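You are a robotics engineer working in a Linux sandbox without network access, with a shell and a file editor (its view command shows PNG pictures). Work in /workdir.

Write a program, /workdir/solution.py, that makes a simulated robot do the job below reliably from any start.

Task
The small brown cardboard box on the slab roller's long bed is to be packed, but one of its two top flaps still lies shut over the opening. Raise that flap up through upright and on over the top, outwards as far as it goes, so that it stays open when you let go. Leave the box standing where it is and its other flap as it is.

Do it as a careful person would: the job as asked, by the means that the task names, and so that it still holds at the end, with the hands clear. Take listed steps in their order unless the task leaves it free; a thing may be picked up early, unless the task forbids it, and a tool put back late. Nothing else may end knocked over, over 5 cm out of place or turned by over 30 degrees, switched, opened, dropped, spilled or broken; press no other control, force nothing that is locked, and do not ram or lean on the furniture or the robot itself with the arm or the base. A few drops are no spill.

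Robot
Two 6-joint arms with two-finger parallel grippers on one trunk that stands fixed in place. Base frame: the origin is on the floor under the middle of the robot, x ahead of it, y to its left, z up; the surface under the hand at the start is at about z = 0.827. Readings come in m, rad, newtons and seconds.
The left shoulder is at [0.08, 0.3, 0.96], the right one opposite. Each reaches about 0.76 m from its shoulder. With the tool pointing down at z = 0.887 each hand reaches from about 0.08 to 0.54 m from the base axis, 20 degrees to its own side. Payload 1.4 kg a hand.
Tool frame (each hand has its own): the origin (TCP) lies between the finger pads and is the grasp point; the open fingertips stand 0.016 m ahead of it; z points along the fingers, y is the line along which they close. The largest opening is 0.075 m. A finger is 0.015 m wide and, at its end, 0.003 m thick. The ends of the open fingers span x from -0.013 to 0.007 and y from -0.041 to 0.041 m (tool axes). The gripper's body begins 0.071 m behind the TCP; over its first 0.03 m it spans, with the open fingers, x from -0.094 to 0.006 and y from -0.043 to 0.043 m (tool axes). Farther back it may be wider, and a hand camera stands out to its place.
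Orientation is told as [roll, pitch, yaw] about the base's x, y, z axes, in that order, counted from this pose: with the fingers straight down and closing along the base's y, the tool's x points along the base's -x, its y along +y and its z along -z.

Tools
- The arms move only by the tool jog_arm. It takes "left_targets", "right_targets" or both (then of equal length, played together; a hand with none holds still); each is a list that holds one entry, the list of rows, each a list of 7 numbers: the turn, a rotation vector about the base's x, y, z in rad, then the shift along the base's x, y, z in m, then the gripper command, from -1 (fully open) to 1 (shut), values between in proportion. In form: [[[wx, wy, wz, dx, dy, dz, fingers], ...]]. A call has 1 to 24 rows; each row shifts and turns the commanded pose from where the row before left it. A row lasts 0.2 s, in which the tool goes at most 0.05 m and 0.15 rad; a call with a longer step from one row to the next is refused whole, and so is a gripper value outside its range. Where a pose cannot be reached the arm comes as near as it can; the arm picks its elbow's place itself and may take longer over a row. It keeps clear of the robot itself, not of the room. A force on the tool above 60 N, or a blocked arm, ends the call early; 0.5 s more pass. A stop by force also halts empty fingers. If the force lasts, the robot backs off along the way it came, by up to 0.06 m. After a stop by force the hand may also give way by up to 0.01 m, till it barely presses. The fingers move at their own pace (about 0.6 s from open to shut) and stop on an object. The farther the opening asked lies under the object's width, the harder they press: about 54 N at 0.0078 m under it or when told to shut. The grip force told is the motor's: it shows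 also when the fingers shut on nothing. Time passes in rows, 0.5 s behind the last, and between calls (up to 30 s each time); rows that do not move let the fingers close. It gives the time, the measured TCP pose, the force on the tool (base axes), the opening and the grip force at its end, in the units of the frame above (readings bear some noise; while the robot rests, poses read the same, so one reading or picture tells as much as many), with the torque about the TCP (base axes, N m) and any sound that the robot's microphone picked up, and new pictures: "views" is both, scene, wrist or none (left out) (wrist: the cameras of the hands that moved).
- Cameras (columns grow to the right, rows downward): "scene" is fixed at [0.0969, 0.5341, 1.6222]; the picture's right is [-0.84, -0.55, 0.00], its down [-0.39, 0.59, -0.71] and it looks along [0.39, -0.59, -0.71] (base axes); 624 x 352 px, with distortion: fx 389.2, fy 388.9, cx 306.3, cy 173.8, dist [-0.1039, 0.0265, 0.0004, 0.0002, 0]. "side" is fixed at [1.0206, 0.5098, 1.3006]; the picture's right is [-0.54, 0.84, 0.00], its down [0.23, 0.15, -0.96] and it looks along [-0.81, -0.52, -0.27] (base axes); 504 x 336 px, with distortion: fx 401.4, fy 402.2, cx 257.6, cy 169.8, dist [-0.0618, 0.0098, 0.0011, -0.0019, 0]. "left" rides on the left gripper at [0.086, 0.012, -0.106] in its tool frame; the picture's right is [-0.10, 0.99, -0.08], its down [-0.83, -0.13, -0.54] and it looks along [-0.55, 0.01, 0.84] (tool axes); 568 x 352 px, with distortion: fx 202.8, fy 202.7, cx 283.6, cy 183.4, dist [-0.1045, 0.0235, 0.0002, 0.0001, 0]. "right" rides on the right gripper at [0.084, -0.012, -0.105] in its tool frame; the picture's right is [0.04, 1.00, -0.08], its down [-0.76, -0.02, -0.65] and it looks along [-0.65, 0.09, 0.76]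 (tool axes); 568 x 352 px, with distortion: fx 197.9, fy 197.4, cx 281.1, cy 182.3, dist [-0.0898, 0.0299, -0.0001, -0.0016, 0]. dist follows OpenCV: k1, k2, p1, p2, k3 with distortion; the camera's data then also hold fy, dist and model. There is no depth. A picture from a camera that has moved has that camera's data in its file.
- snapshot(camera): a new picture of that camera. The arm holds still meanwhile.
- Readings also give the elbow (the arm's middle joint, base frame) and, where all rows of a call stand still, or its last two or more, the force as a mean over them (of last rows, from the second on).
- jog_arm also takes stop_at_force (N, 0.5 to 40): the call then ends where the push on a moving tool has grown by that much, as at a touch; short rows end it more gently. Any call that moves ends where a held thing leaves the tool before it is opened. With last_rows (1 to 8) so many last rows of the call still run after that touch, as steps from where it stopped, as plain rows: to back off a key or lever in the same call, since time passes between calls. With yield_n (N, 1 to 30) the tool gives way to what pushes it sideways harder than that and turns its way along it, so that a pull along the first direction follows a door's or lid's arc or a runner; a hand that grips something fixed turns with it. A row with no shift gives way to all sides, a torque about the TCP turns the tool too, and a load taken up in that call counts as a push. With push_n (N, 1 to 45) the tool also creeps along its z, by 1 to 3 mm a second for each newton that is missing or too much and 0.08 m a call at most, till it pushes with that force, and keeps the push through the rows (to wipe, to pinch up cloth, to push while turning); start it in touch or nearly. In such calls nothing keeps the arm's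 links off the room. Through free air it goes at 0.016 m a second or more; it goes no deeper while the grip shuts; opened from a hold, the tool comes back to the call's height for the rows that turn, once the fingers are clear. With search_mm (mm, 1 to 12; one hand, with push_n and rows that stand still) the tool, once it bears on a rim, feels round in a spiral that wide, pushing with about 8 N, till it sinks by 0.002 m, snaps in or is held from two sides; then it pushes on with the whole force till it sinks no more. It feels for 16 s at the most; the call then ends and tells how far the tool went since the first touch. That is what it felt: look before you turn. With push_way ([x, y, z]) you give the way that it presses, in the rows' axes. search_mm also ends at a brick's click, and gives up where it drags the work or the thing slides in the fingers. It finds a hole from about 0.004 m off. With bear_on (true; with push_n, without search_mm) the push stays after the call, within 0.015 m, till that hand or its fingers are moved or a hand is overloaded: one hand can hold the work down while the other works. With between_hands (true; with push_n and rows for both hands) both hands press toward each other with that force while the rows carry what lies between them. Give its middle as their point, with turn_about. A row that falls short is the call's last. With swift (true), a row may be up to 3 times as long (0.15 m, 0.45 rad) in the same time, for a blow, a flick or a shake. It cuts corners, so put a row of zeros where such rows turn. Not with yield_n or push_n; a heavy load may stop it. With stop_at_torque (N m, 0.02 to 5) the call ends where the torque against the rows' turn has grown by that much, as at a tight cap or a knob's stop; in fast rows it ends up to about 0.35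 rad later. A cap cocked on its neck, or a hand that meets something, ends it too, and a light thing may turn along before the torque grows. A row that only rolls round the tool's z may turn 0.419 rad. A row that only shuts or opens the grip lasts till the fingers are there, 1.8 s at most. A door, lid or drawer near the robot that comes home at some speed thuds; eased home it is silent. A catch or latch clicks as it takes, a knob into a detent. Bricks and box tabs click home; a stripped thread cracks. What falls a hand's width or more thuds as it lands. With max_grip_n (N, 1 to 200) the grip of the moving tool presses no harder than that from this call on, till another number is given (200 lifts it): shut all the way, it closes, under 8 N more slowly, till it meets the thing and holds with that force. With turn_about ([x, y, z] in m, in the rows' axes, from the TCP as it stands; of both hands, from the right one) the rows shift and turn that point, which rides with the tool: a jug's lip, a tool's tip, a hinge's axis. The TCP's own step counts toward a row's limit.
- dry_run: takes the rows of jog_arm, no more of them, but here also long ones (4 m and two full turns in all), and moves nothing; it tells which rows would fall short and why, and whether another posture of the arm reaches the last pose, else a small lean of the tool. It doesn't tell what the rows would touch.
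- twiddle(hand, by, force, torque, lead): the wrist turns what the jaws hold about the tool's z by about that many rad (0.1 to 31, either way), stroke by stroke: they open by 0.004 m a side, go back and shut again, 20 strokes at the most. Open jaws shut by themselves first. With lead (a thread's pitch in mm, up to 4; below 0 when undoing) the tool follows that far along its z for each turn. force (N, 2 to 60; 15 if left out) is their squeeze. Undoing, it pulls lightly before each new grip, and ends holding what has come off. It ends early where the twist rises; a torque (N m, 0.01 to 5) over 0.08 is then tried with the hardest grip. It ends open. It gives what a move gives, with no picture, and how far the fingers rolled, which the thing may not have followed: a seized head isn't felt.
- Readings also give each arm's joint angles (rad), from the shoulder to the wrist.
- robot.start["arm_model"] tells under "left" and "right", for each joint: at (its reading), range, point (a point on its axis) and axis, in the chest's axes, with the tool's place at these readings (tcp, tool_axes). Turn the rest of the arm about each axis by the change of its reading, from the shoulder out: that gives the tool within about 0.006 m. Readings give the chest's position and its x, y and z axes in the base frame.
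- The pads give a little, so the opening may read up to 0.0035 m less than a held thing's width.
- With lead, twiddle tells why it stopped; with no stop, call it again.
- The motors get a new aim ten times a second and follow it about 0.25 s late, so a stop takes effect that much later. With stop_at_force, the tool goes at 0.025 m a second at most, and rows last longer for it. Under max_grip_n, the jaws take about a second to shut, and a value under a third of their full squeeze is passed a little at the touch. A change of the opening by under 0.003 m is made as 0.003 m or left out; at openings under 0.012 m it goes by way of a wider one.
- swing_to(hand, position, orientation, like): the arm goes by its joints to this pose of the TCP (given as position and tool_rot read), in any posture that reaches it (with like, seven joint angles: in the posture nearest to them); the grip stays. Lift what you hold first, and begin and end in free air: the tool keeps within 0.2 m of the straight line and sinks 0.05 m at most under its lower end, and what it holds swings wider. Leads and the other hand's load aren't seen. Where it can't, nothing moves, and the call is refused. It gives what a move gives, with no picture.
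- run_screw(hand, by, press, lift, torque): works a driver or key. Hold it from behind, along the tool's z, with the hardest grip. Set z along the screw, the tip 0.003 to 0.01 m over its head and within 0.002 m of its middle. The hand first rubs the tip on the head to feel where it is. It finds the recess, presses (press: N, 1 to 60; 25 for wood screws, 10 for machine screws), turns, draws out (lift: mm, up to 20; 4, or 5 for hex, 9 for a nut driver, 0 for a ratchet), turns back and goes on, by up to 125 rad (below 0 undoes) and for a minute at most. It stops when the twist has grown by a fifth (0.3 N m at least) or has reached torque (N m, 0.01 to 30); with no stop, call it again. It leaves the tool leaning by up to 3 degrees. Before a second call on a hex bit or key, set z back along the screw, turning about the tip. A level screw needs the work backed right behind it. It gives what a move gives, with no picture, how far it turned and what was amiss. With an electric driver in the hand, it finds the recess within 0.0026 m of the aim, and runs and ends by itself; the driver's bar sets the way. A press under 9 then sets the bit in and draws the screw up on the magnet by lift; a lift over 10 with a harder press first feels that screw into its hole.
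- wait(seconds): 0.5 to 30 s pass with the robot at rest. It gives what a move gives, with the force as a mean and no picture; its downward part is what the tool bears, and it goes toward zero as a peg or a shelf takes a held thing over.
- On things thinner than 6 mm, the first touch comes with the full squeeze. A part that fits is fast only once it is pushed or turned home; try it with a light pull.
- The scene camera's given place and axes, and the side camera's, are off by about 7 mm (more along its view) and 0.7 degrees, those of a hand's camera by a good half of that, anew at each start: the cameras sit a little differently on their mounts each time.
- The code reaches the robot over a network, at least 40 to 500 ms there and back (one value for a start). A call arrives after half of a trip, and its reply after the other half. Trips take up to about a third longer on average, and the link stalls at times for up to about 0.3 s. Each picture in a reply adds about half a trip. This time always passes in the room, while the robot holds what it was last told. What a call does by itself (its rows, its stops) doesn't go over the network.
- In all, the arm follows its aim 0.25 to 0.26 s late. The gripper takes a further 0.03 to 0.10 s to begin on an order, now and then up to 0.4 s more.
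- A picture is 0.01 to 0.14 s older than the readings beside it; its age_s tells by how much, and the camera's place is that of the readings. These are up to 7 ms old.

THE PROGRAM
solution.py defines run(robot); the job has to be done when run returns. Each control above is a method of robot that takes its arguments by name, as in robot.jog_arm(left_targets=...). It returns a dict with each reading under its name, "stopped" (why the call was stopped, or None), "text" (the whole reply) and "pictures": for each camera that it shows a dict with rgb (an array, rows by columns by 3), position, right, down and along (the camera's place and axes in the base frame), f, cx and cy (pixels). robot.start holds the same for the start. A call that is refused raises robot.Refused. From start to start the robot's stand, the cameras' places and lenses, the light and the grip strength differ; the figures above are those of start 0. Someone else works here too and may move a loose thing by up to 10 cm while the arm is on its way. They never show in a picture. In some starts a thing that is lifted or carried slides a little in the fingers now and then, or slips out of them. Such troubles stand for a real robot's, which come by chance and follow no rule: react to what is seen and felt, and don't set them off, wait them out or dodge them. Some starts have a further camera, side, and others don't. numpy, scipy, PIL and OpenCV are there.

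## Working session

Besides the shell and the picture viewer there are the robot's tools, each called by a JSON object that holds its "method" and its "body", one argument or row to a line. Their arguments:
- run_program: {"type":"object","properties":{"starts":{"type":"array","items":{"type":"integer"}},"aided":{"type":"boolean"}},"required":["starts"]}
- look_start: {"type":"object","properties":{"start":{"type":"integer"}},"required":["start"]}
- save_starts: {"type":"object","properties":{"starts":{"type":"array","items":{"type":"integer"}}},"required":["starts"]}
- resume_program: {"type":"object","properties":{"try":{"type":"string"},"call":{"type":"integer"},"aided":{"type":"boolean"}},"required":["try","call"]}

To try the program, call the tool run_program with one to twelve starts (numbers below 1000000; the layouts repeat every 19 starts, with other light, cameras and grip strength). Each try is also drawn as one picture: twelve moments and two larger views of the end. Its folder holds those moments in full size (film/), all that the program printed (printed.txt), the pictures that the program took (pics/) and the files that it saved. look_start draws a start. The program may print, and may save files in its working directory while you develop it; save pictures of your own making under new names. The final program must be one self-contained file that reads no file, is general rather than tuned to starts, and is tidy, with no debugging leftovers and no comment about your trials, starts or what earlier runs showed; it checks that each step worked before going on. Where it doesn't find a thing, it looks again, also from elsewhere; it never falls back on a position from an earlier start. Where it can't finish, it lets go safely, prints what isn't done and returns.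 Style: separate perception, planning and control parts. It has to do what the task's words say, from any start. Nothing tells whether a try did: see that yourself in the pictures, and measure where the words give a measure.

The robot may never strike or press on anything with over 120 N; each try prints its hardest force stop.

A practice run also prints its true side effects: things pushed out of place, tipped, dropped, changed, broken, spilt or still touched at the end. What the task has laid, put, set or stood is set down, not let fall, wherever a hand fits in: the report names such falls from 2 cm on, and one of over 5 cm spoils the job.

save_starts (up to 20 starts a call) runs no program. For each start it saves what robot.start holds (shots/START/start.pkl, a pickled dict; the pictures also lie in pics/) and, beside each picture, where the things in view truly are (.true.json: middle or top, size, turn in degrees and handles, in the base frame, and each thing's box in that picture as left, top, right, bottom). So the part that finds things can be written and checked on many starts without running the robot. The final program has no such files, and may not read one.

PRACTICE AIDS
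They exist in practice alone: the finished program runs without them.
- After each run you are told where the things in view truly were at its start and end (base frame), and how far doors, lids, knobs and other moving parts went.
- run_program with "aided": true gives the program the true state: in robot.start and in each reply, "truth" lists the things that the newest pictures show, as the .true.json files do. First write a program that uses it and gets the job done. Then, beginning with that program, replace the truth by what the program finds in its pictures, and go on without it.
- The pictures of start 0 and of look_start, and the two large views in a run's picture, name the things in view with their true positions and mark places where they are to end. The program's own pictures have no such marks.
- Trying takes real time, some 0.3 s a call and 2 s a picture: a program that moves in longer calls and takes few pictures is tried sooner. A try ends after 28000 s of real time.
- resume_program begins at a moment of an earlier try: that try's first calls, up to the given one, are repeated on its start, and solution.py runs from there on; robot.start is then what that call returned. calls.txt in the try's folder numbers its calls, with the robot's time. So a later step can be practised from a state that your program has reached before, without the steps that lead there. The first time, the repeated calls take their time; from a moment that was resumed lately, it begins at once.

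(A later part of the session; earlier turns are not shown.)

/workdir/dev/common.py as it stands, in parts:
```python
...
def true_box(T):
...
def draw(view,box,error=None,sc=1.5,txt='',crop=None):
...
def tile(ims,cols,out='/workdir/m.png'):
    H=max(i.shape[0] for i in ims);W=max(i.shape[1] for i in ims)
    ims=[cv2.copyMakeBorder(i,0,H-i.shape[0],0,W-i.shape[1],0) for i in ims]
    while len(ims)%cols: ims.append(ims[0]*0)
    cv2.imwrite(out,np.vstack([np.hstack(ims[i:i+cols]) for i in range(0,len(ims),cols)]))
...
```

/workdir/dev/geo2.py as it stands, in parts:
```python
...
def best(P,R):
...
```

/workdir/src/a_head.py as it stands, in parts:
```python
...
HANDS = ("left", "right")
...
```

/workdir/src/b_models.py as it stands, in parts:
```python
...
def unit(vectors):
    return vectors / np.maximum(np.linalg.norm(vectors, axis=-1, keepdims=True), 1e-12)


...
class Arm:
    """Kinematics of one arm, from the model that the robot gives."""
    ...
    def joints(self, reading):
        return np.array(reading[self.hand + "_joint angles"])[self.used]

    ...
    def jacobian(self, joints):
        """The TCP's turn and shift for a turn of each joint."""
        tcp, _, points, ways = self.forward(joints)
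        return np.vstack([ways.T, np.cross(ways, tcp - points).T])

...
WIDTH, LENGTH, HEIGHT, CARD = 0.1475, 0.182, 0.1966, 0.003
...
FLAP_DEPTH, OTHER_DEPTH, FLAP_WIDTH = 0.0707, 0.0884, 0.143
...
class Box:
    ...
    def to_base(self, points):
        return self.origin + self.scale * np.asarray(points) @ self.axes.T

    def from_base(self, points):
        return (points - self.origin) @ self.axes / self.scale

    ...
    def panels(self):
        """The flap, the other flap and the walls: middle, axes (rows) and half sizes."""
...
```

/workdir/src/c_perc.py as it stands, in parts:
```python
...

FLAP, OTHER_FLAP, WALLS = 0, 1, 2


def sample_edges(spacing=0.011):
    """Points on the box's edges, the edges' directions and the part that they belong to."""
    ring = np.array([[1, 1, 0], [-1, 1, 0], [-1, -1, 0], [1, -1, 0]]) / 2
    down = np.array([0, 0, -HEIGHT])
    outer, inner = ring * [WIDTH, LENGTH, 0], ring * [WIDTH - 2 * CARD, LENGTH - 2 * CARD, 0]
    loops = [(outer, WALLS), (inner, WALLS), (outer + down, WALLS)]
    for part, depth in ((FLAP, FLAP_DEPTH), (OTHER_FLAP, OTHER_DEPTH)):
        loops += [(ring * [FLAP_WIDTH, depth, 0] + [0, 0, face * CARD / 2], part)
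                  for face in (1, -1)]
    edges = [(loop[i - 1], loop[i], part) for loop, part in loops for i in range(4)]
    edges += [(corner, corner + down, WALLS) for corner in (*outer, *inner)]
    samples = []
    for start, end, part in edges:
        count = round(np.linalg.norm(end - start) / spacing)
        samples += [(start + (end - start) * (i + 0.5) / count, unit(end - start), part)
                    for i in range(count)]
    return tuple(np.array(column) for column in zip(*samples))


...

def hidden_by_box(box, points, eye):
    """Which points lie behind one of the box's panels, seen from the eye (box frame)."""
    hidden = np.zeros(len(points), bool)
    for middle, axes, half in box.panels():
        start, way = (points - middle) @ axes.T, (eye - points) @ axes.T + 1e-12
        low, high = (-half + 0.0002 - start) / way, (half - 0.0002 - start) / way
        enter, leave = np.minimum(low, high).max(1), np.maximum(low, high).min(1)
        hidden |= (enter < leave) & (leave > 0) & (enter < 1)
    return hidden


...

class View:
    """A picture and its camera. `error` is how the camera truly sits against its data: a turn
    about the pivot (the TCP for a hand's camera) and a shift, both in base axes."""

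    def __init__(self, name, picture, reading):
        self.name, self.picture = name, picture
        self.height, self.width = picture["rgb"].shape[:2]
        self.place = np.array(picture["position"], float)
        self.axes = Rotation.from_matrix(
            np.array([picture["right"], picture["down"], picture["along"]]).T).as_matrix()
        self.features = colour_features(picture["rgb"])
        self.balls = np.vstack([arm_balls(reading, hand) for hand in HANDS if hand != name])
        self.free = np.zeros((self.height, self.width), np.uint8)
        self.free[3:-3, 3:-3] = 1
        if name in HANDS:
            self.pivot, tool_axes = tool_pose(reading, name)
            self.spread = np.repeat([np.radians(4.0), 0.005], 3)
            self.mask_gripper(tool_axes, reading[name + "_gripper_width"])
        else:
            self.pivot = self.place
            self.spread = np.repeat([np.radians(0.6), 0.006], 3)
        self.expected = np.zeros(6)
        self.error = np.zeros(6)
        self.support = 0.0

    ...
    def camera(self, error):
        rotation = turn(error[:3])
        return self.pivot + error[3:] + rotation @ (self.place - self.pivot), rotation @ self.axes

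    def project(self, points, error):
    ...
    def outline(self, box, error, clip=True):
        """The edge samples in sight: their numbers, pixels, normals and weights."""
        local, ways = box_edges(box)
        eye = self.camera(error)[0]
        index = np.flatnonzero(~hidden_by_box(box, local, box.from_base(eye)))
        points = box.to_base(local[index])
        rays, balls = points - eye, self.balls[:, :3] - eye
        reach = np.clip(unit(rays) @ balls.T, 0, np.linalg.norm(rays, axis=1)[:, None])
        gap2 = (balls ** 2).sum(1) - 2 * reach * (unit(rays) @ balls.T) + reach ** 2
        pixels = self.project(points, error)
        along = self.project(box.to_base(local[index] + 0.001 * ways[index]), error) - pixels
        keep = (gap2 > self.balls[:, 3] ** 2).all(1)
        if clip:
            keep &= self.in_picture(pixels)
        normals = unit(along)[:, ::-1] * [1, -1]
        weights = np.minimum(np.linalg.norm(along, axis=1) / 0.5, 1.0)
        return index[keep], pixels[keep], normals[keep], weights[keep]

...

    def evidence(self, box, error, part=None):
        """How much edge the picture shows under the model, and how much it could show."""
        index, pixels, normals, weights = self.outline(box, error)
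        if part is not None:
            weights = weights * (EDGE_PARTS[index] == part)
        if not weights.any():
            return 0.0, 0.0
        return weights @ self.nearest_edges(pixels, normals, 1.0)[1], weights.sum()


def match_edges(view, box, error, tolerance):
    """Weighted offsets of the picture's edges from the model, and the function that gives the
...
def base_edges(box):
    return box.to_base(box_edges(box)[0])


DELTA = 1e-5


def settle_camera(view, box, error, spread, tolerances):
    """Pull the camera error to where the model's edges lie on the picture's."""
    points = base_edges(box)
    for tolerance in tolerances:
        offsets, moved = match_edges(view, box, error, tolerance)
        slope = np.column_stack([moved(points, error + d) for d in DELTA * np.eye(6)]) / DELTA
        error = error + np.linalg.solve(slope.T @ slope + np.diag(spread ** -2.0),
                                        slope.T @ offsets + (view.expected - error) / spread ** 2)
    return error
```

{"method": "run_program", "body": {
  "starts": [0,1,3,4,6,10,11,13,15,26],
  "aided": true
}}

```text
start 0: the program ran to its end; ended at 17 s after 8 calls; force stops 0; side effects: none; picture: runs/006_start0/film.png
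truly, at the start (base frame, m): cardboard box right flap middle [0.542, 0.029, 1.037], turned to -88.0 degrees (shut -88.0, open 165.0); cardboard box left flap middle [0.532, -0.143, 0.998], turned to 150.6 degrees (shut -88.0, open 165.0); small cardboard box middle [0.534, -0.029, 0.936], turned 87.0 degrees; hardboard shim middle [0.763, -0.372, 0.829], turned 90.0 degrees; slab roller crank middle [0.752, -0.439, 0.889], turned to -0.0 degrees (shut 0.0, open 1260.0); slab roller mat middle [0.762, 0.204, 0.832], its own corners [[1.074, -0.311, 0.833], [1.068, 0.717, 0.837], [0.458, 0.719, 0.833], [0.463, -0.308, 0.834]], 100% lying open; slab roller carriage middle [0.744, -0.459, 0.796], slid to -0.0 (shut 0.0, open 1.1)
truly, at the end (base frame, m): cardboard box right flap middle [0.542, 0.029, 1.037], turned to -88.0 degrees (shut -88.0, open 165.0); cardboard box left flap middle [0.532, -0.143, 0.998], turned to 150.6 degrees (shut -88.0, open 165.0); small cardboard box middle [0.534, -0.029, 0.936], turned 87.0 degrees; slab roller mat middle [0.762, 0.204, 0.832], its own corners [[1.074, -0.311, 0.833], [1.068, 0.717, 0.837], [0.458, 0.719, 0.833], [0.463, -0.308, 0.834]], 100% lying open
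truly, parts that move: cardboard box right flap turns from -88 (shut) to 165 (open) degrees: -88 at the start, -88 to -88 on the way, -88 at the end; cardboard box left flap turns from -88 (shut) to 165 (open) degrees: 150.6 at the start, 150.6 to 150.6 on the way, 150.6 at the end; slab roller crank turns from 0 (shut) to 1260 (open) degrees: -0 at the start, -0 to -0 on the way, -0 at the end; slab roller carriage slides from 0 (shut) to 1100 (open) mm: -0 at the start, -0 to -0 on the way, -0 at the end

start 1: the program ran to its end; ended at 14 s after 8 calls; force stops 0; side effects: none; picture: runs/006_start1/film.png
truly, at the start (base frame, m): cardboard box right flap middle [0.537, 0.074, 1.046], turned to -88.0 degrees (shut -88.0, open 165.0); cardboard box left flap middle [0.545, -0.111, 1.003], turned to 151.0 degrees (shut -88.0, open 165.0); small cardboard box middle [0.535, 0.012, 0.937], turned 93.0 degrees; slab roller mat middle [0.74, 0.264, 0.826], its own corners [[1.099, -0.218, 0.827], [0.997, 0.804, 0.831], [0.389, 0.749, 0.827], [0.49, -0.273, 0.828]], 100% lying open; slab roller crank middle [0.79, -0.376, 0.883], turned to -0.0 degrees (shut 0.0, open 1260.0); hardboard shim middle [0.795, -0.308, 0.823], turned 96.0 degrees; slab roller carriage middle [0.785, -0.398, 0.79], slid to -0.0 (shut 0.0, open 1.1)
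truly, at the end (base frame, m): cardboard box right flap middle [0.537, 0.074, 1.046], turned to -88.0 degrees (shut -88.0, open 165.0); cardboard box left flap middle [0.545, -0.111, 1.003], turned to 151.0 degrees (shut -88.0, open 165.0); small cardboard box middle [0.535, 0.012, 0.937], turned 93.0 degrees; slab roller mat middle [0.74, 0.264, 0.826], its own corners [[1.099, -0.218, 0.827], [0.997, 0.804, 0.831], [0.389, 0.749, 0.827], [0.49, -0.273, 0.828]], 100% lying open
truly, parts that move: cardboard box right flap turns from -88 (shut) to 165 (open) degrees: -88 at the start, -88 to -88 on the way, -88 at the end; cardboard box left flap turns from -88 (shut) to 165 (open) degrees: 151 at the start, 151 to 151 on the way, 151 at the end; slab roller crank turns from 0 (shut) to 1260 (open) degrees: -0 at the start, -0 to -0 on the way, -0 at the end; slab roller carriage slides from 0 (shut) to 1100 (open) mm: -0 at the start, -0 to -0 on the way, -0 at the end

start 3: the program ran to its end; ended at 14 s after 8 calls; force stops 0; side effects: none; picture: runs/006_start3/film.png
truly, at the start (base frame, m): cardboard box right flap middle [0.513, -0.064, 1.039], turned to -88.0 degrees (shut -88.0, open 165.0); cardboard box left flap middle [0.484, -0.228, 1.001], turned to 150.5 degrees (shut -88.0, open 165.0); small cardboard box middle [0.499, -0.118, 0.941], turned 81.0 degrees; hardboard shim middle [0.688, -0.484, 0.837], turned 84.0 degrees; slab roller crank middle [0.669, -0.549, 0.897], turned to -0.0 degrees (shut 0.0, open 1260.0); slab roller carriage middle [0.659, -0.568, 0.804], slid to -0.0 (shut 0.0, open 1.1); slab roller mat middle [0.755, 0.088, 0.84], its own corners [[1.004, -0.46, 0.842], [1.119, 0.561, 0.845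], [0.513, 0.636, 0.842], [0.397, -0.385, 0.842]], 100% lying open
truly, at the end (base frame, m): cardboard box right flap middle [0.513, -0.064, 1.039], turned to -88.0 degrees (shut -88.0, open 165.0); cardboard box left flap middle [0.484, -0.228, 1.001], turned to 150.5 degrees (shut -88.0, open 165.0); small cardboard box middle [0.499, -0.118, 0.941], turned 81.0 degrees
truly, parts that move: cardboard box right flap turns from -88 (shut) to 165 (open) degrees: -88 at the start, -88 to -88 on the way, -88 at the end; cardboard box left flap turns from -88 (shut) to 165 (open) degrees: 150.5 at the start, 150.5 to 150.5 on the way, 150.5 at the end; slab roller crank turns from 0 (shut) to 1260 (open) degrees: -0 at the start, -0 to -0 on the way, -0 at the end; slab roller carriage slides from 0 (shut) to 1100 (open) mm: -0 at the start, -0 to -0 on the way, -0 at the end

start 4: the program ran to its end; ended at 14 s after 8 calls; force stops 0; side effects: none; picture: runs/006_start4/film.png
truly, at the start (base frame, m): cardboard box right flap middle [0.513, -0.072, 1.048], turned to -88.0 degrees (shut -88.0, open 165.0); cardboard box left flap middle [0.5, -0.255, 1.005], turned to 150.7 degrees (shut -88.0, open 165.0); small cardboard box middle [0.505, -0.133, 0.94], turned 86.0 degrees; slab roller mat middle [0.738, 0.094, 0.829], its own corners [[1.038, -0.427, 0.831], [1.055, 0.6, 0.834], [0.445, 0.617, 0.831], [0.427, -0.411, 0.832]], 100% lying open
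truly, at the end (base frame, m): cardboard box right flap middle [0.513, -0.072, 1.048], turned to -88.0 degrees (shut -88.0, open 165.0); cardboard box left flap middle [0.5, -0.255, 1.005], turned to 150.7 degrees (shut -88.0, open 165.0); small cardboard box middle [0.505, -0.133, 0.94], turned 86.0 degrees; slab roller mat middle [0.738, 0.094, 0.829], its own corners [[1.038, -0.427, 0.831], [1.055, 0.6, 0.834], [0.445, 0.617, 0.831], [0.427, -0.411, 0.832]], 100% lying open
truly, parts that move: cardboard box right flap turns from -88 (shut) to 165 (open) degrees: -88 at the start, -88 to -88 on the way, -88 at the end; cardboard box left flap turns from -88 (shut) to 165 (open) degrees: 150.7 at the start, 150.7 to 150.7 on the way, 150.7 at the end

start 6: the program ran to its end; ended at 14 s after 8 calls; force stops 0; side effects: none; picture: runs/006_start6/film.png
truly, at the start (base frame, m): cardboard box right flap middle [0.525, 0.035, 1.018], turned to -88.0 degrees (shut -88.0, open 165.0); cardboard box left flap middle [0.528, -0.128, 0.981], turned to 150.4 degrees (shut -88.0, open 165.0); small cardboard box middle [0.522, -0.02, 0.923], turned 92.0 degrees; slab roller mat middle [0.734, 0.229, 0.824], its own corners [[1.081, -0.262, 0.826], [1.005, 0.762, 0.829], [0.395, 0.723, 0.826], [0.471, -0.302, 0.826]], 100% lying open; hardboard shim middle [0.775, -0.345, 0.821], turned 94.0 degrees; slab roller crank middle [0.768, -0.412, 0.881], turned to -0.0 degrees (shut 0.0, open 1260.0); slab roller carriage middle [0.762, -0.433, 0.788], slid to -0.0 (shut 0.0, open 1.1)
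truly, at the end (base frame, m): cardboard box right flap middle [0.525, 0.035, 1.018], turned to -88.0 degrees (shut -88.0, open 165.0); cardboard box left flap middle [0.528, -0.128, 0.981], turned to 150.4 degrees (shut -88.0, open 165.0); small cardboard box middle [0.522, -0.02, 0.923], turned 92.0 degrees; slab roller mat middle [0.734, 0.229, 0.824], its own corners [[1.081, -0.262, 0.826], [1.005, 0.762, 0.829], [0.395, 0.723, 0.826], [0.471, -0.302, 0.826]], 100% lying open
truly, parts that move: cardboard box right flap turns from -88 (shut) to 165 (open) degrees: -88 at the start, -88 to -88 on the way, -88 at the end; cardboard box left flap turns from -88 (shut) to 165 (open) degrees: 150.4 at the start, 150.4 to 150.4 on the way, 150.4 at the end; slab roller crank turns from 0 (shut) to 1260 (open) degrees: -0 at the start, -0 to -0 on the way, -0 at the end; slab roller carriage slides from 0 (shut) to 1100 (open) mm: -0 at the start, -0 to -0 on the way, -0 at the end

start 10: the program ran to its end; ended at 14 s after 8 calls; force stops 0; side effects: none; picture: runs/006_start10/film.png
truly, at the start (base frame, m): cardboard box right flap middle [0.51, -0.051, 1.053], turned to -88.0 degrees (shut -88.0, open 165.0); cardboard box left flap middle [0.485, -0.234, 1.011], turned to 150.8 degrees (shut -88.0, open 165.0); small cardboard box middle [0.498, -0.112, 0.945], turned 83.0 degrees; hardboard shim middle [0.697, -0.472, 0.831], turned 86.0 degrees; slab roller crank middle [0.68, -0.538, 0.891], turned to -0.0 degrees (shut 0.0, open 1260.0); slab roller carriage middle [0.671, -0.558, 0.798], slid to -0.0 (shut 0.0, open 1.1); slab roller mat middle [0.744, 0.101, 0.834], its own corners [[1.012, -0.438, 0.835], [1.092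, 0.587, 0.839], [0.484, 0.64, 0.835], [0.403, -0.384, 0.836]], 100% lying open
truly, at the end (base frame, m): cardboard box right flap middle [0.51, -0.051, 1.053], turned to -88.0 degrees (shut -88.0, open 165.0); cardboard box left flap middle [0.485, -0.234, 1.011], turned to 150.8 degrees (shut -88.0, open 165.0); small cardboard box middle [0.498, -0.112, 0.945], turned 83.0 degrees; slab roller mat middle [0.744, 0.101, 0.834], its own corners [[1.012, -0.438, 0.835], [1.092, 0.587, 0.839], [0.484, 0.64, 0.835], [0.403, -0.384, 0.836]], 100% lying open
truly, parts that move: cardboard box right flap turns from -88 (shut) to 165 (open) degrees: -88 at the start, -88 to -88 on the way, -88 at the end; cardboard box left flap turns from -88 (shut) to 165 (open) degrees: 150.8 at the start, 150.8 to 150.8 on the way, 150.8 at the end; slab roller crank turns from 0 (shut) to 1260 (open) degrees: -0 at the start, -0 to -0 on the way, -0 at the end; slab roller carriage slides from 0 (shut) to 1100 (open) mm: -0 at the start, -0 to -0 on the way, -0 at the end

start 11: the program ran to its end; ended at 15 s after 8 calls; force stops 0; side effects: none; picture: runs/006_start11/film.png
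truly, at the start (base frame, m): cardboard box right flap middle [0.507, -0.088, 1.046], turned to -88.0 degrees (shut -88.0, open 165.0); cardboard box left flap middle [0.48, -0.271, 1.003], turned to 151.0 degrees (shut -88.0, open 165.0); small cardboard box middle [0.494, -0.149, 0.937], turned 82.0 degrees; hardboard shim middle [0.687, -0.513, 0.823], turned 85.0 degrees; slab roller crank middle [0.669, -0.578, 0.883], turned to -0.0 degrees (shut 0.0, open 1260.0); slab roller carriage middle [0.66, -0.598, 0.79], slid to -0.0 (shut 0.0, open 1.1); slab roller mat middle [0.743, 0.06, 0.826], its own corners [[1.003, -0.483, 0.827], [1.099, 0.54, 0.831], [0.492, 0.603, 0.827], [0.395, -0.42, 0.828]], 100% lying open
truly, at the end (base frame, m): cardboard box right flap middle [0.507, -0.088, 1.046], turned to -88.0 degrees (shut -88.0, open 165.0); cardboard box left flap middle [0.48, -0.271, 1.003], turned to 151.0 degrees (shut -88.0, open 165.0); small cardboard box middle [0.494, -0.149, 0.937], turned 82.0 degrees; slab roller mat middle [0.743, 0.06, 0.826], its own corners [[1.003, -0.483, 0.827], [1.099, 0.54, 0.831], [0.492, 0.603, 0.827], [0.395, -0.42, 0.828]], 100% lying open
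truly, parts that move: cardboard box right flap turns from -88 (shut) to 165 (open) degrees: -88 at the start, -88 to -88 on the way, -88 at the end; cardboard box left flap turns from -88 (shut) to 165 (open) degrees: 151 at the start, 151 to 151 on the way, 151 at the end; slab roller crank turns from 0 (shut) to 1260 (open) degrees: -0 at the start, -0 to -0 on the way, -0 at the end; slab roller carriage slides from 0 (shut) to 1100 (open) mm: -0 at the start, -0 to -0 on the way, -0 at the end
right hand out of reach, approached as far as the arm can row 8 (row 8: joint 4 at its end (1 is at the shoulder); short by 0.038 m and 0.105 rad)

start 13: the program ran to its end; ended at 18 s after 8 calls; force stops 0; side effects: none; picture: runs/006_start13/film.png
truly, at the start (base frame, m): cardboard box right flap middle [0.572, -0.021, 1.054], turned to -88.0 degrees (shut -88.0, open 165.0); cardboard box left flap middle [0.552, -0.206, 1.011], turned to 151.4 degrees (shut -88.0, open 165.0); small cardboard box middle [0.561, -0.083, 0.944], turned 84.0 degrees; hardboard shim middle [0.771, -0.439, 0.829], turned 87.0 degrees; slab roller crank middle [0.756, -0.506, 0.889], turned to -0.0 degrees (shut 0.0, open 1260.0); slab roller carriage middle [0.747, -0.526, 0.795], slid to -0.0 (shut 0.0, open 1.1); slab roller mat middle [0.8, 0.135, 0.832], its own corners [[1.084, -0.395, 0.833], [1.132, 0.631, 0.837], [0.523, 0.666, 0.833], [0.474, -0.36, 0.834]], 100% lying open
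truly, at the end (base frame, m): cardboard box right flap middle [0.572, -0.021, 1.054], turned to -88.0 degrees (shut -88.0, open 165.0); cardboard box left flap middle [0.552, -0.206, 1.011], turned to 151.4 degrees (shut -88.0, open 165.0); small cardboard box middle [0.561, -0.083, 0.944], turned 84.0 degrees
truly, parts that move: cardboard box right flap turns from -88 (shut) to 165 (open) degrees: -88 at the start, -88 to -88 on the way, -88 at the end; cardboard box left flap turns from -88 (shut) to 165 (open) degrees: 151.4 at the start, 151.4 to 151.4 on the way, 151.4 at the end; slab roller crank turns from 0 (shut) to 1260 (open) degrees: -0 at the start, -0 to -0 on the way, -0 at the end; slab roller carriage slides from 0 (shut) to 1100 (open) mm: -0 at the start, -0 to -0 on the way, -0 at the end

start 15: the program ran to its end; ended at 12 s after 8 calls; force stops 0; side effects: none; picture: runs/006_start15/film.png
truly, at the start (base frame, m): cardboard box right flap middle [0.571, 0.076, 1.037], turned to -88.0 degrees (shut -88.0, open 165.0); cardboard box left flap middle [0.577, -0.097, 0.997], turned to 150.6 degrees (shut -88.0, open 165.0); small cardboard box middle [0.569, 0.018, 0.935], turned 93.0 degrees; slab roller mat middle [0.772, 0.272, 0.83], its own corners [[1.133, -0.209, 0.831], [1.026, 0.813, 0.835], [0.418, 0.755, 0.831], [0.525, -0.267, 0.832]], 100% lying open; slab roller crank middle [0.825, -0.368, 0.887], turned to -0.0 degrees (shut 0.0, open 1260.0); hardboard shim middle [0.83, -0.3, 0.826], turned 96.0 degrees; slab roller carriage middle [0.82, -0.389, 0.793], slid to -0.0 (shut 0.0, open 1.1)
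truly, at the end (base frame, m): cardboard box right flap middle [0.571, 0.076, 1.037], turned to -88.0 degrees (shut -88.0, open 165.0); cardboard box left flap middle [0.577, -0.097, 0.997], turned to 150.6 degrees (shut -88.0, open 165.0); small cardboard box middle [0.569, 0.018, 0.935], turned 93.0 degrees; slab roller mat middle [0.772, 0.272, 0.83], its own corners [[1.133, -0.209, 0.831], [1.026, 0.813, 0.835], [0.418, 0.755, 0.831], [0.525, -0.267, 0.832]], 100% lying open
truly, parts that move: cardboard box right flap turns from -88 (shut) to 165 (open) degrees: -88 at the start, -88 to -88 on the way, -88 at the end; cardboard box left flap turns from -88 (shut) to 165 (open) degrees: 150.6 at the start, 150.6 to 150.6 on the way, 150.6 at the end; slab roller crank turns from 0 (shut) to 1260 (open) degrees: -0 at the start, -0 to -0 on the way, -0 at the end; slab roller carriage slides from 0 (shut) to 1100 (open) mm: -0 at the start, -0 to -0 on the way, -0 at the end

start 26: the program ran to its end; ended at 15 s after 8 calls; force stops 0; side effects: none; picture: runs/006_start26/film.png
truly, at the start (base frame, m): cardboard box right flap middle [0.575, 0.026, 1.033], turned to -88.0 degrees (shut -88.0, open 165.0); cardboard box left flap middle [0.57, -0.14, 0.995], turned to 150.5 degrees (shut -88.0, open 165.0); small cardboard box middle [0.569, -0.03, 0.935], turned 89.0 degrees; slab roller mat middle [0.791, 0.212, 0.834], its own corners [[1.119, -0.293, 0.836], [1.082, 0.734, 0.839], [0.472, 0.718, 0.836], [0.508, -0.309, 0.836]], 100% lying open; hardboard shim middle [0.81, -0.363, 0.831], turned 92.0 degrees; slab roller crank middle [0.8, -0.431, 0.891], turned to -0.0 degrees (shut 0.0, open 1260.0); slab roller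 carriage middle [0.794, -0.452, 0.798], slid to -0.0 (shut 0.0, open 1.1)
truly, at the end (base frame, m): cardboard box right flap middle [0.575, 0.026, 1.033], turned to -88.0 degrees (shut -88.0, open 165.0); cardboard box left flap middle [0.57, -0.14, 0.995], turned to 150.5 degrees (shut -88.0, open 165.0); small cardboard box middle [0.569, -0.03, 0.935], turned 89.0 degrees
truly, parts that move: cardboard box right flap turns from -88 (shut) to 165 (open) degrees: -88 at the start, -88 to -88 on the way, -88 at the end; cardboard box left flap turns from -88 (shut) to 165 (open) degrees: 150.5 at the start, 150.5 to 150.5 on the way, 150.5 at the end; slab roller crank turns from 0 (shut) to 1260 (open) degrees: -0 at the start, -0 to -0 on the way, -0 at the end; slab roller carriage slides from 0 (shut) to 1100 (open) mm: -0 at the start, -0 to -0 on the way, -0 at the end
```

```bash
cd /workdir; python - <<'E'
s=open('src/c_perc.py').read()
s=s.replace('''class View:
''','''EDGE_BINS = 12
MAP_STEP = 2


def edge_strength(across, along):
    """0 to 1, from the colour's slope across a line and along it."""
    return across ** 2 / (across ** 2 + 12 * along ** 2 + 3 * across + 9)


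def edge_maps(features):
    """For each direction, a coarse map of how much edges that run so stand out nearby."""
    by_row, by_column = np.gradient(cv2.GaussianBlur(features, (0, 0), 0.8), axis=(0, 1))
    slopes = [np.linalg.norm(np.cos(a) * by_column + np.sin(a) * by_row, axis=2)
              for a in np.arange(EDGE_BINS) * np.pi / EDGE_BINS]
    disc = cv2.getStructuringElement(cv2.MORPH_ELLIPSE, (7, 7))
    maps = []
    for i, across in enumerate(slopes):
        strength = edge_strength(1.5 * across, 1.5 * slopes[i - EDGE_BINS // 2])
        near = cv2.dilate(cv2.GaussianBlur(strength.astype(np.float32), (0, 0), 0.8), disc)
        maps.append(cv2.GaussianBlur(near, (0, 0), 1.5)[::MAP_STEP, ::MAP_STEP])
    maps = np.array(maps)
    clutter = np.array([cv2.GaussianBlur(m, (0, 0), 6) for m in maps])
    return maps - 0.5 * clutter - 0.5 * maps.mean(0)


class View:
''')
s=s.replace('''        self.expected = np.zeros(6)
''','''        self.maps = edge_maps(self.features) * self.free[::MAP_STEP, ::MAP_STEP]
        self.expected = np.zeros(6)
''')
s=s.replace("np.repeat([np.radians(4.0), 0.005], 3)","np.diag(np.repeat([np.radians(4.0), 0.012], 3) ** 2)").replace("np.repeat([np.radians(0.6), 0.006], 3)","np.diag(np.repeat([np.radians(0.6), 0.006], 3) ** 2)")
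s=s.replace('''    def evidence(''','''    def best_shift(self, box, error, spread):
        """Slide the box's outline over the picture as far as a camera error of that covariance
        can move it. Gives the best place's score and the likeliest error that leads there."""
        _, pixels, normals, weights = (part[::2] for part in self.outline(box, error, clip=False))
        middle = box.to_base([[0, 0, -HEIGHT / 4]])
        here = self.project(middle, error)[0]
        slope = np.column_stack([self.project(middle, error + d)[0] - here
                                 for d in DELTA * np.eye(6)]) / DELTA
        scatter = slope @ spread @ slope.T + 4 * np.eye(2)
        reach = np.minimum(3 * np.sqrt(np.diag(scatter)), 90) // 3
        shifts = 3 * np.mgrid[-reach[0]:reach[0] + 1, -reach[1]:reach[1] + 1].reshape(2, -1).T
        surprise = (shifts @ np.linalg.inv(scatter) * shifts).sum(1)
        shifts = shifts[surprise < 10] + self.project(middle, self.expected)[0] - here
        cells = ((pixels / MAP_STEP).round().astype(np.int32)
                 + (shifts / MAP_STEP).round().astype(np.int32)[:, None])
        bins = np.round(np.arctan2(normals[:, 1], normals[:, 0]) / np.pi * EDGE_BINS).astype(int)
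        found = self.maps[bins % EDGE_BINS, np.clip(cells[..., 1], 0, self.maps.shape[1] - 1),
                          np.clip(cells[..., 0], 0, self.maps.shape[2] - 1)]
        scores = 2 * found @ weights - 0.3 * surprise[surprise < 10]
        shift = shifts[scores.argmax()]
        for _ in range(3):
            miss = here + shift - self.project(middle, error)[0]
            error = error + spread @ slope.T @ np.linalg.solve(scatter, miss)
        return scores.max(), error

    def evidence(''')
s=s.replace("DELTA = 1e-5\n\n\n","").replace("FLAP, OTHER_FLAP, WALLS = 0, 1, 2\n","FLAP, OTHER_FLAP, WALLS = 0, 1, 2\nDELTA = 1e-5\n")
s=s[:s.index('def settle_camera')]+'''def settle_camera(view, box, error, spread, tolerances):
    """Pull the camera error to where the model's edges lie on the picture's."""
    points, stiffness = base_edges(box), np.linalg.inv(spread)
    for tolerance in tolerances:
        offsets, moved = match_edges(view, box, error, tolerance)
        slope = np.column_stack([moved(points, error + d) for d in DELTA * np.eye(6)]) / DELTA
        error = error + np.linalg.solve(slope.T @ slope + stiffness,
                                        slope.T @ offsets + stiffness @ (view.expected - error))
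    return error


def register(view, box, spread, tries=30):
    """Find the camera error with which the picture shows this box best."""
    draws = np.random.default_rng(0).multivariate_normal(view.expected, spread, tries - 1)
    coarse = sorted((view.best_shift(box, error, spread) for error in (view.expected, *draws)),
                    key=lambda found: -found[0])
    settled = [settle_camera(view, box, error, spread, (5, 4, 3, 2.5, 2, 1.5, 1, 1))
               for _, error in coarse[:tries // 3]]

    def merit(error):
        found, possible = view.evidence(box, error)
        odd = error - view.expected
        return found - 0.15 * possible - 0.3 * odd @ np.linalg.solve(spread, odd)

    view.error = max(settled, key=merit)


'''
open('src/c_perc.py','w').write(s)
E
cat > dev/t3.py <<'E'
from common import *
from multiprocessing import Pool
cv2.setNumThreads(1)
def one(f):
    L=pickle.load(open(f,'rb'));out=[];box=None;ims=[];txt=''
    for tag,r in L[1:]:
        if not r['pictures']:continue
        box=true_box(r['truth']) or box
        for c,p in r['pictures'].items():
            v=View(c,p,r);register(v,box,v.spread*1.5,60);a,b=v.evidence(box,v.error)
            out.append(dict(run=f.split('/')[1],tag=tag,cam=c,err=v.error,ev=(a,b),r=r,box=box,start={k:x for k,x in L[0][1].items() if k!='pictures'}))
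            txt+=' %s%.2f/%d'%(c[:2] if c[0]=='s' else c[0],a/max(b,1),b)
    print(f.split('/')[1],txt)
    return out
if __name__=='__main__':
    R=sum(Pool(2).map(one,sorted(glob.glob('runs/006*/log.pkl'))),[])
    pickle.dump(R,open('/tmp/fits.pkl','wb'))
    R.sort(key=lambda o:o['ev'][0]/max(1,o['ev'][1]))
    tile([draw(View(o['cam'],o['r']['pictures'][o['cam']],o['r']),o['box'],o['err'],txt='%s %s %s %.2f'%(o['run'][4:],o['tag'],o['cam'],o['ev'][0]/max(1,o['ev'][1])),crop=300) for o in R[:16]],4)
E
export OMP_NUM_THREADS=1 OPENBLAS_NUM_THREADS=1; time python dev/t3.py
```

```text
006_start0  sc0.54/91 r0.61/212 l0.40/195 si0.51/229 r0.60/194 l0.39/198 r0.58/228 l0.41/173 r0.60/196 l0.41/191 r0.55/155 l0.40/155
006_start1  sc0.45/158 r0.55/204 l0.53/197 si0.58/166 r0.56/197 l0.54/199 r0.52/238 l0.56/190 r0.53/228 l0.51/189 r0.46/170 l0.58/166
006_start13  sc0.47/92 r0.56/211 l0.44/186 si0.55/182 r0.55/195 l0.52/220 r0.53/219 l0.52/206 r0.57/211 l0.51/236 r0.56/148 l0.51/181
006_start15  sc0.38/129 r0.62/181 l0.47/181 si0.49/233 r0.55/214 l0.49/192 r0.54/225 l0.51/165 r0.51/215 l0.50/176 r0.50/155 l0.51/197
real	1m1.807s
user	1m36.796s
sys	0m1.313s
```

View /workdir/m.png

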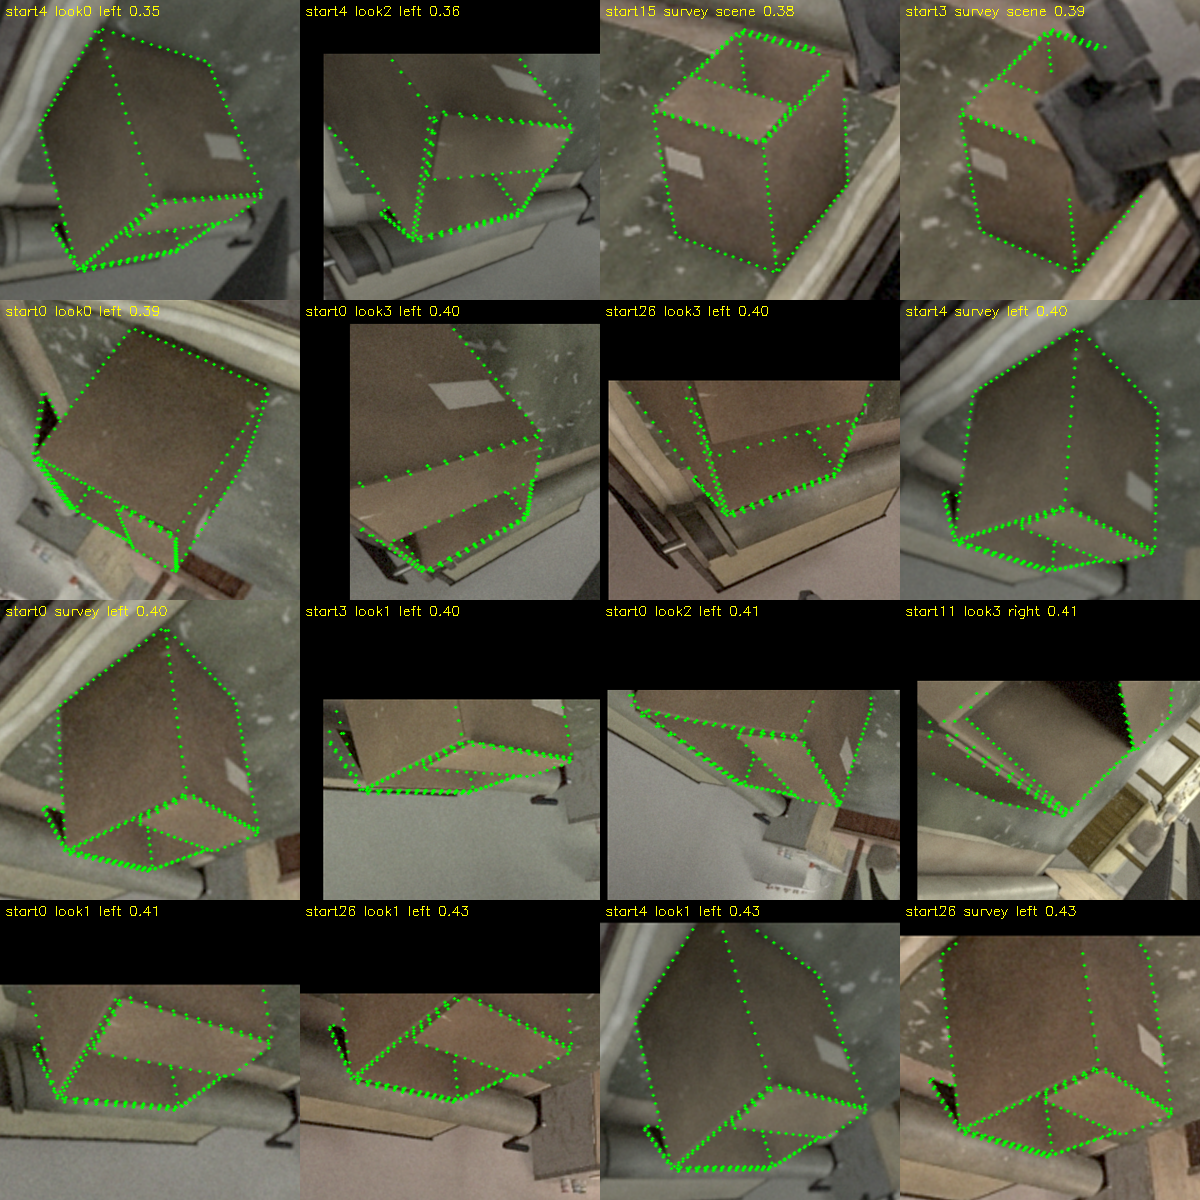

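```bash
cd /workdir; cat > dev/t4.py <<'E'
import common
from common import *
R=[o for o in pickle.load(open('/tmp/fits.pkl','rb')) if o['cam']!='scene']
for o in R: o['v']=View(o['cam'],o['r']['pictures'][o['cam']],o['r'])
names=['WIDTH','HEIGHT','CARD','HINGE_V','HINGE_W','FLAP_DEPTH','OTHER_DEPTH','FLAP_WIDTH']
x=np.array([getattr(common,n) for n in names])
def setp(x):
    for n,a in zip(names,x): setattr(common,n,a)
    common.EDGE_POINTS,common.EDGE_WAYS,common.EDGE_PARTS=sample_edges()
for it in range(8):
    H=np.eye(len(x))/0.003**2;g=np.zeros(len(x));ev=0
    P=[]
    for d in np.eye(len(x))*1e-6:
        setp(x+d);P.append([base_edges(o['box']) for o in R])
    setp(x)
    for i,o in enumerate(R):
        v,b=o['v'],o['box'];o['err']=e=settle_camera(v,b,o['err'],v.spread*9,(2,1.5,1.5))
        off,mv=match_edges(v,b,e,1.5);p=base_edges(b)
        A=np.column_stack([mv(p,e+d) for d in 1e-6*np.eye(6)])/1e-6;B=np.column_stack([mv(Q[i],e) for Q in P])/1e-6
        o['info']=A.T@A
        Pj=np.eye(len(off))-A@np.linalg.solve(A.T@A+np.linalg.inv(v.spread*9),A.T)
        H+=B.T@Pj@B;g+=B.T@Pj@off;ev+=v.evidence(b,e)[0]
    x=x+1.5*np.linalg.solve(H,g);print(x,ev)
for o in R: del o['v']
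pickle.dump(R,open('/tmp/fits2.pkl','wb'))
E
cat > dev/t5.py <<'E'
from common import *
R=pickle.load(open('/tmp/fits2.pkl','rb'))
for run in sorted({o['run'] for o in R}):
    for h in HANDS:
        O=[o for o in R if o['run']==run and o['cam']==h];arm=Arm(O[0]['start'],h)
        J=np.vstack([arm.jacobian(arm.joints(o['r'])) for o in O]);e=np.concatenate([o['err'] for o in O]);w=np.tile(np.repeat([0.2,1],3),len(O))
        d=np.linalg.lstsq(J*w[:,None],e*w,rcond=None)[0];res=(e-J@d).reshape(-1,6);E=e.reshape(-1,6)
        print(run[9:],h[0],'dq',np.degrees(d).round(1),'rot',np.degrees(E[:,:3]).mean(0).round(1),'mm',(E[:,3:]*1e3).mean(0).round(0),'sd',(E[:,3:]*1e3).std(0).round(0),'res',np.degrees(res[:,:3]).std().round(1),(res[:,3:]*1e3).std(0).round(1),'home',(arm.jacobian(arm.home)@d*1e3)[3:].round(0))
E
export OMP_NUM_THREADS=1 OPENBLAS_NUM_THREADS=1; python dev/t4.py; python dev/t5.py
```

```text
[0.1445 0.1997 0.0016 0.0931 0.0012 0.071  0.0895 0.1396] 10750.2545064351
[0.1434 0.1996 0.0006 0.0934 0.0013 0.0716 0.0891 0.139 ] 11691.13075747846
[0.1429 0.1994 0.     0.0934 0.0013 0.0716 0.089  0.139 ] 12552.235531919008
[0.14   0.1988 0.     0.0933 0.0006 0.0714 0.0867 0.135 ] 10849.30801738765
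[ 0.1386  0.2003 -0.      0.0932  0.0001  0.0714  0.0866  0.1323] 10447.654995656249
[ 0.1375  0.2008  0.      0.0931 -0.0004  0.0713  0.0862  0.1303] 10714.354592225081
[ 0.1374  0.1994 -0.      0.0927  0.0004  0.0723  0.0869  0.1311] 11767.62418899043
[ 0.1369  0.2008  0.      0.093  -0.0004  0.0711  0.0862  0.1295] 10612.237422656266
0 l dq [-0.4  1.9 -0.3  0.1 -0.9 -0.5] rot [ 0.   1.6 -1. ] mm [  8.  -0. -10.] sd [3. 5. 3.] res 0.5 [2.9 6.3 2.4] home [-2. -0. -9.]
0 r dq [-1.   3.6 -3.   2.1 -1.8  1.3] rot [1.2 4.  0.2] mm [11. -0. -5.] sd [2. 4. 1.] res 0.5 [2.6 5.1 3.8] home [ 2.  0. -8.]
1 l dq [-1.4  1.9 -0.   1.9 -2.9 -7.8] rot [ 3.9  0.6 -5.4] mm [  7.   5. -15.] sd [2. 9. 5.] res 0.8 [2.3 9.  5.4] home [-10.   6.  -9.]
1 r dq [-0.3  1.9  0.5 -0.3  0.6  5.1] rot [ 1.8  5.5 -3.2] mm [ 10.   2. -12.] sd [2. 2. 1.] res 0.4 [2.5 2.4 2.2] home [ -4.   1. -12.]
10 l dq [ 0.7 -0.2  0.5 -1.4  0.6  3. ] rot [-2.5  0.5  1.3] mm [-1. -4.  2.] sd [7. 3. 2.] res 0.4 [6.1 3.1 1.5] home [ 3. -5. -1.]
10 r dq [-0.4  3.8 -1.1  2.  -0.8 -1.6] rot [-0.4  3.9  1.2] mm [ 12.  -2. -17.] sd [5. 2. 3.] res 0.4 [3.9 3.7 5.5] home [ -8.  -2. -16.]
11 l dq [-0.8 -0.7  0.9  0.2 -2.2  1.8] rot [-2.6  1.1 -0.1] mm [-5.  1. -2.] sd [4. 3. 4.] res 0.4 [4.3 3.9 4.5] home [-5. -3.  1.]
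11 r dq [ 0.3 -2.5  2.7 -3.6  1.  -2.4] rot [-2.7 -4.2  1. ] mm [-1. -2.  3.] sd [3. 4. 6.] res 0.5 [2.5 3.2 4.7] home [ 3. -4.  2.]
13 l dq [ 1.  -1.2  2.6 -1.2  1.9  0.1] rot [ 1.2 -0.7  0.7] mm [-4. -1. -6.] sd [2. 2. 3.] res 0.5 [3.2 2.2 4. ] home [-8. -1. -3.]
13 r dq [ 0.6  0.1  2.3 -3.   0.3  2.1] rot [ 0.6  0.7 -1. ] mm [ 8.  5. -7.] sd [2. 3. 6.] res 0.7 [1.1 4.1 5.7] home [ -0.   4. -11.]
15 l dq [ 1.2 -0.1  0.8 -2.8 -0.3 -0.2] rot [-0.3 -2.1 -1.4] mm [  6. -10.   4.] sd [3. 2. 2.] res 0.3 [2.1 2.4 2.5] home [ 7. -8. -4.]
15 r dq [-0.1  3.5 -3.9  3.9  0.3 -1.9] rot [-2.7  2.5  1. ] mm [  7.  -0. -12.] sd [2. 2. 2.] res 0.5 [2.9 2.1 3.6] home [ 0. -3. -3.]
26 l dq [-0.4 -0.4  0.2 -2.7 -2.   1.5] rot [-3.  -2.  -0.3] mm [ 3. -4. 10.] sd [3. 4. 3.] res 0.6 [2.3 3.6 4. ] home [11. -5. -1.]
26 r dq [-0.9  4.3 -4.   4.4 -2.3 -1.5] rot [-0.4  4.4  2. ] mm [  5.  -1. -12.] sd [4. 2. 2.] res 0.4 [3.3 3.6 3.4] home [-2.  0. -7.]
3 l dq [-0.8  0.6  1.3 -0.7 -0.3  8.1] rot [-4.8  4.9  5.3] mm [  2.  -2. -11.] sd [4. 9. 5.] res 0.8 [2.8 9.5 2.8] home [-5. -2. -8.]
3 r dq [ 0.4  0.7 -1.1  0.4 -0.2 -0.8] rot [-0.5 -0.3  0.9] mm [1. 3. 2.] sd [2. 1. 2.] res 0.3 [1.8 1.3 1.7] home [3. 2. 0.]
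4 l dq [-1.9  2.1 -1.3  3.5 -1.4  1.1] rot [0.5 3.4 0.9] mm [  4.   8. -18.] sd [10.  6.  8.] res 0.9 [6.7 7.  4.8] home [-10.   6.  -5.]
4 r dq [ 0.9 -4.5  3.8 -5.7  1.6 -3.1] rot [-2.3 -7.8  1.5] mm [-8.  1.  7.] sd [3. 6. 8.] res 0.7 [2.1 6.9 8.7] home [ 7. -3.  1.]
6 l dq [ 0.8  2.4 -1.3 -0.3  3.3  1.7] rot [1.1 1.  2.8] mm [13. -2. -6.] sd [5. 3. 2.] res 0.9 [5.4 4.1 3.1] home [ 5.  3. -9.]
6 r dq [ 1.   0.1  0.5 -2.7  1.4 -2.9] rot [-1.9 -4.   1.6] mm [ 7.  3. -0.] sd [4. 1. 5.] res 0.5 [3.4 1.5 4. ] home [ 8. -1. -4.]
```

```bash
cd /workdir; python - <<'E'
s=open('src/c_perc.py').read()
a=s.index('def sample_edges');b=s.index('def hidden_by_box')
s=s[:a]+'''def sample_edges(spacing=0.009):
    """Points on the box's edges. With each: the edge's direction and the normals of its two
    faces, the part that it belongs to, and whether it borders a cut face of the card."""
    ring = np.array([[1, 1, 0], [-1, 1, 0], [-1, -1, 0], [1, -1, 0]]) / 2
    up = np.array([0, 0, 1.0])
    outer, inner = ring * [WIDTH, LENGTH, 0], ring * [WIDTH - 2 * CARD, LENGTH - 2 * CARD, 0]
    loops = [(outer, 1, up, WALLS, True), (inner, -1, up, WALLS, True),
             (outer - HEIGHT * up, 1, -up, WALLS, False)]
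    for part, depth in ((FLAP, FLAP_DEPTH), (OTHER_FLAP, OTHER_DEPTH)):
        loops += [(ring * [FLAP_WIDTH, depth, 0] + face * CARD / 2, 1, face, part, True)
                  for face in (up, -up)]
    edges = [(loop[i - 1], loop[i], outward * unit(loop[i - 1] + loop[i]) * [1, 1, 0], *rest)
             for loop, outward, *rest in loops for i in range(4)]
    edges += [(corner, corner - HEIGHT * up, up, up, WALLS, False) for corner in (*outer, *inner)]
    samples = []
    for start, end, side, face, part, cut in edges:
        count = round(np.linalg.norm(end - start) / spacing)
        samples += [(start + (end - start) * (i + 0.5) / count, [unit(end - start), side, face],
                     part, cut) for i in range(count)]
    return tuple(np.array(column) for column in zip(*samples))


EDGE_POINTS, EDGE_FRAMES, EDGE_PARTS, EDGE_CUT = sample_edges()


def box_edges(box):
    """The edge samples and their frames in the box's frame, with the flaps as they stand."""
    points, frames = EDGE_POINTS.copy(), EDGE_FRAMES.copy()
    for part, (middle, axes, _) in zip((FLAP, OTHER_FLAP), box.panels()):
        mine = EDGE_PARTS == part
        points[mine], frames[mine] = middle + points[mine] @ axes, frames[mine] @ axes
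    return points, frames


'''+s[b:]
s=s.replace('''        local, ways = box_edges(box)
        eye = self.camera(error)[0]
        index = np.flatnonzero(~hidden_by_box(box, local, box.from_base(eye)))
''','''        local, frames = box_edges(box)
        ways = frames[:, 0]
        eye = self.camera(error)[0]
        facing = np.einsum("nij,nj->ni", frames[:, 1:], box.from_base(eye) - local) > 0
        index = np.flatnonzero(~EDGE_CUT | (facing[:, 0] != facing[:, 1]))
        index = index[~hidden_by_box(box, local[index], box.from_base(eye))]
''')
open('src/c_perc.py','w').write(s)
s=open('dev/t4.py').read()
s=s.replace("common.EDGE_POINTS,common.EDGE_WAYS,common.EDGE_PARTS","common.EDGE_POINTS,common.EDGE_FRAMES,common.EDGE_PARTS,common.EDGE_CUT")
s+='''
R2=[o for o in R if o['tag']=='look3' and o['cam']=='right'][:4]+[o for o in R if o['tag']=='look2' and o['cam']=='right'][:2]
tile([draw(View(o['cam'],o['r']['pictures'][o['cam']],o['r']),o['box'],o['err'],crop=600)[100:500] for o in R2],2)
'''
open('dev/t4.py','w').write(s)
E
export OMP_NUM_THREADS=1 OPENBLAS_NUM_THREADS=1; python dev/t4.py
```

```text
[0.1458 0.1997 0.0026 0.093  0.0017 0.069  0.089  0.1398] 9269.413165400327
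[0.1463 0.1997 0.0024 0.0931 0.0018 0.0698 0.0889 0.1392] 9628.656900245303
[0.1465 0.1996 0.0022 0.0933 0.002  0.0699 0.089  0.1388] 9565.495296411922
[0.1467 0.1994 0.002  0.0933 0.0022 0.0702 0.0893 0.1389] 9702.380410497908
[0.1466 0.1994 0.0018 0.0933 0.0023 0.0704 0.0894 0.1392] 9739.860582306314
[0.1464 0.1994 0.0016 0.0933 0.0022 0.0706 0.0895 0.1394] 9775.281122636927
[0.1463 0.1994 0.0015 0.0933 0.0022 0.0706 0.0896 0.1394] 9793.55832695049
[0.1462 0.1993 0.0015 0.0932 0.0022 0.0707 0.0895 0.1394] 9787.392147867933
```

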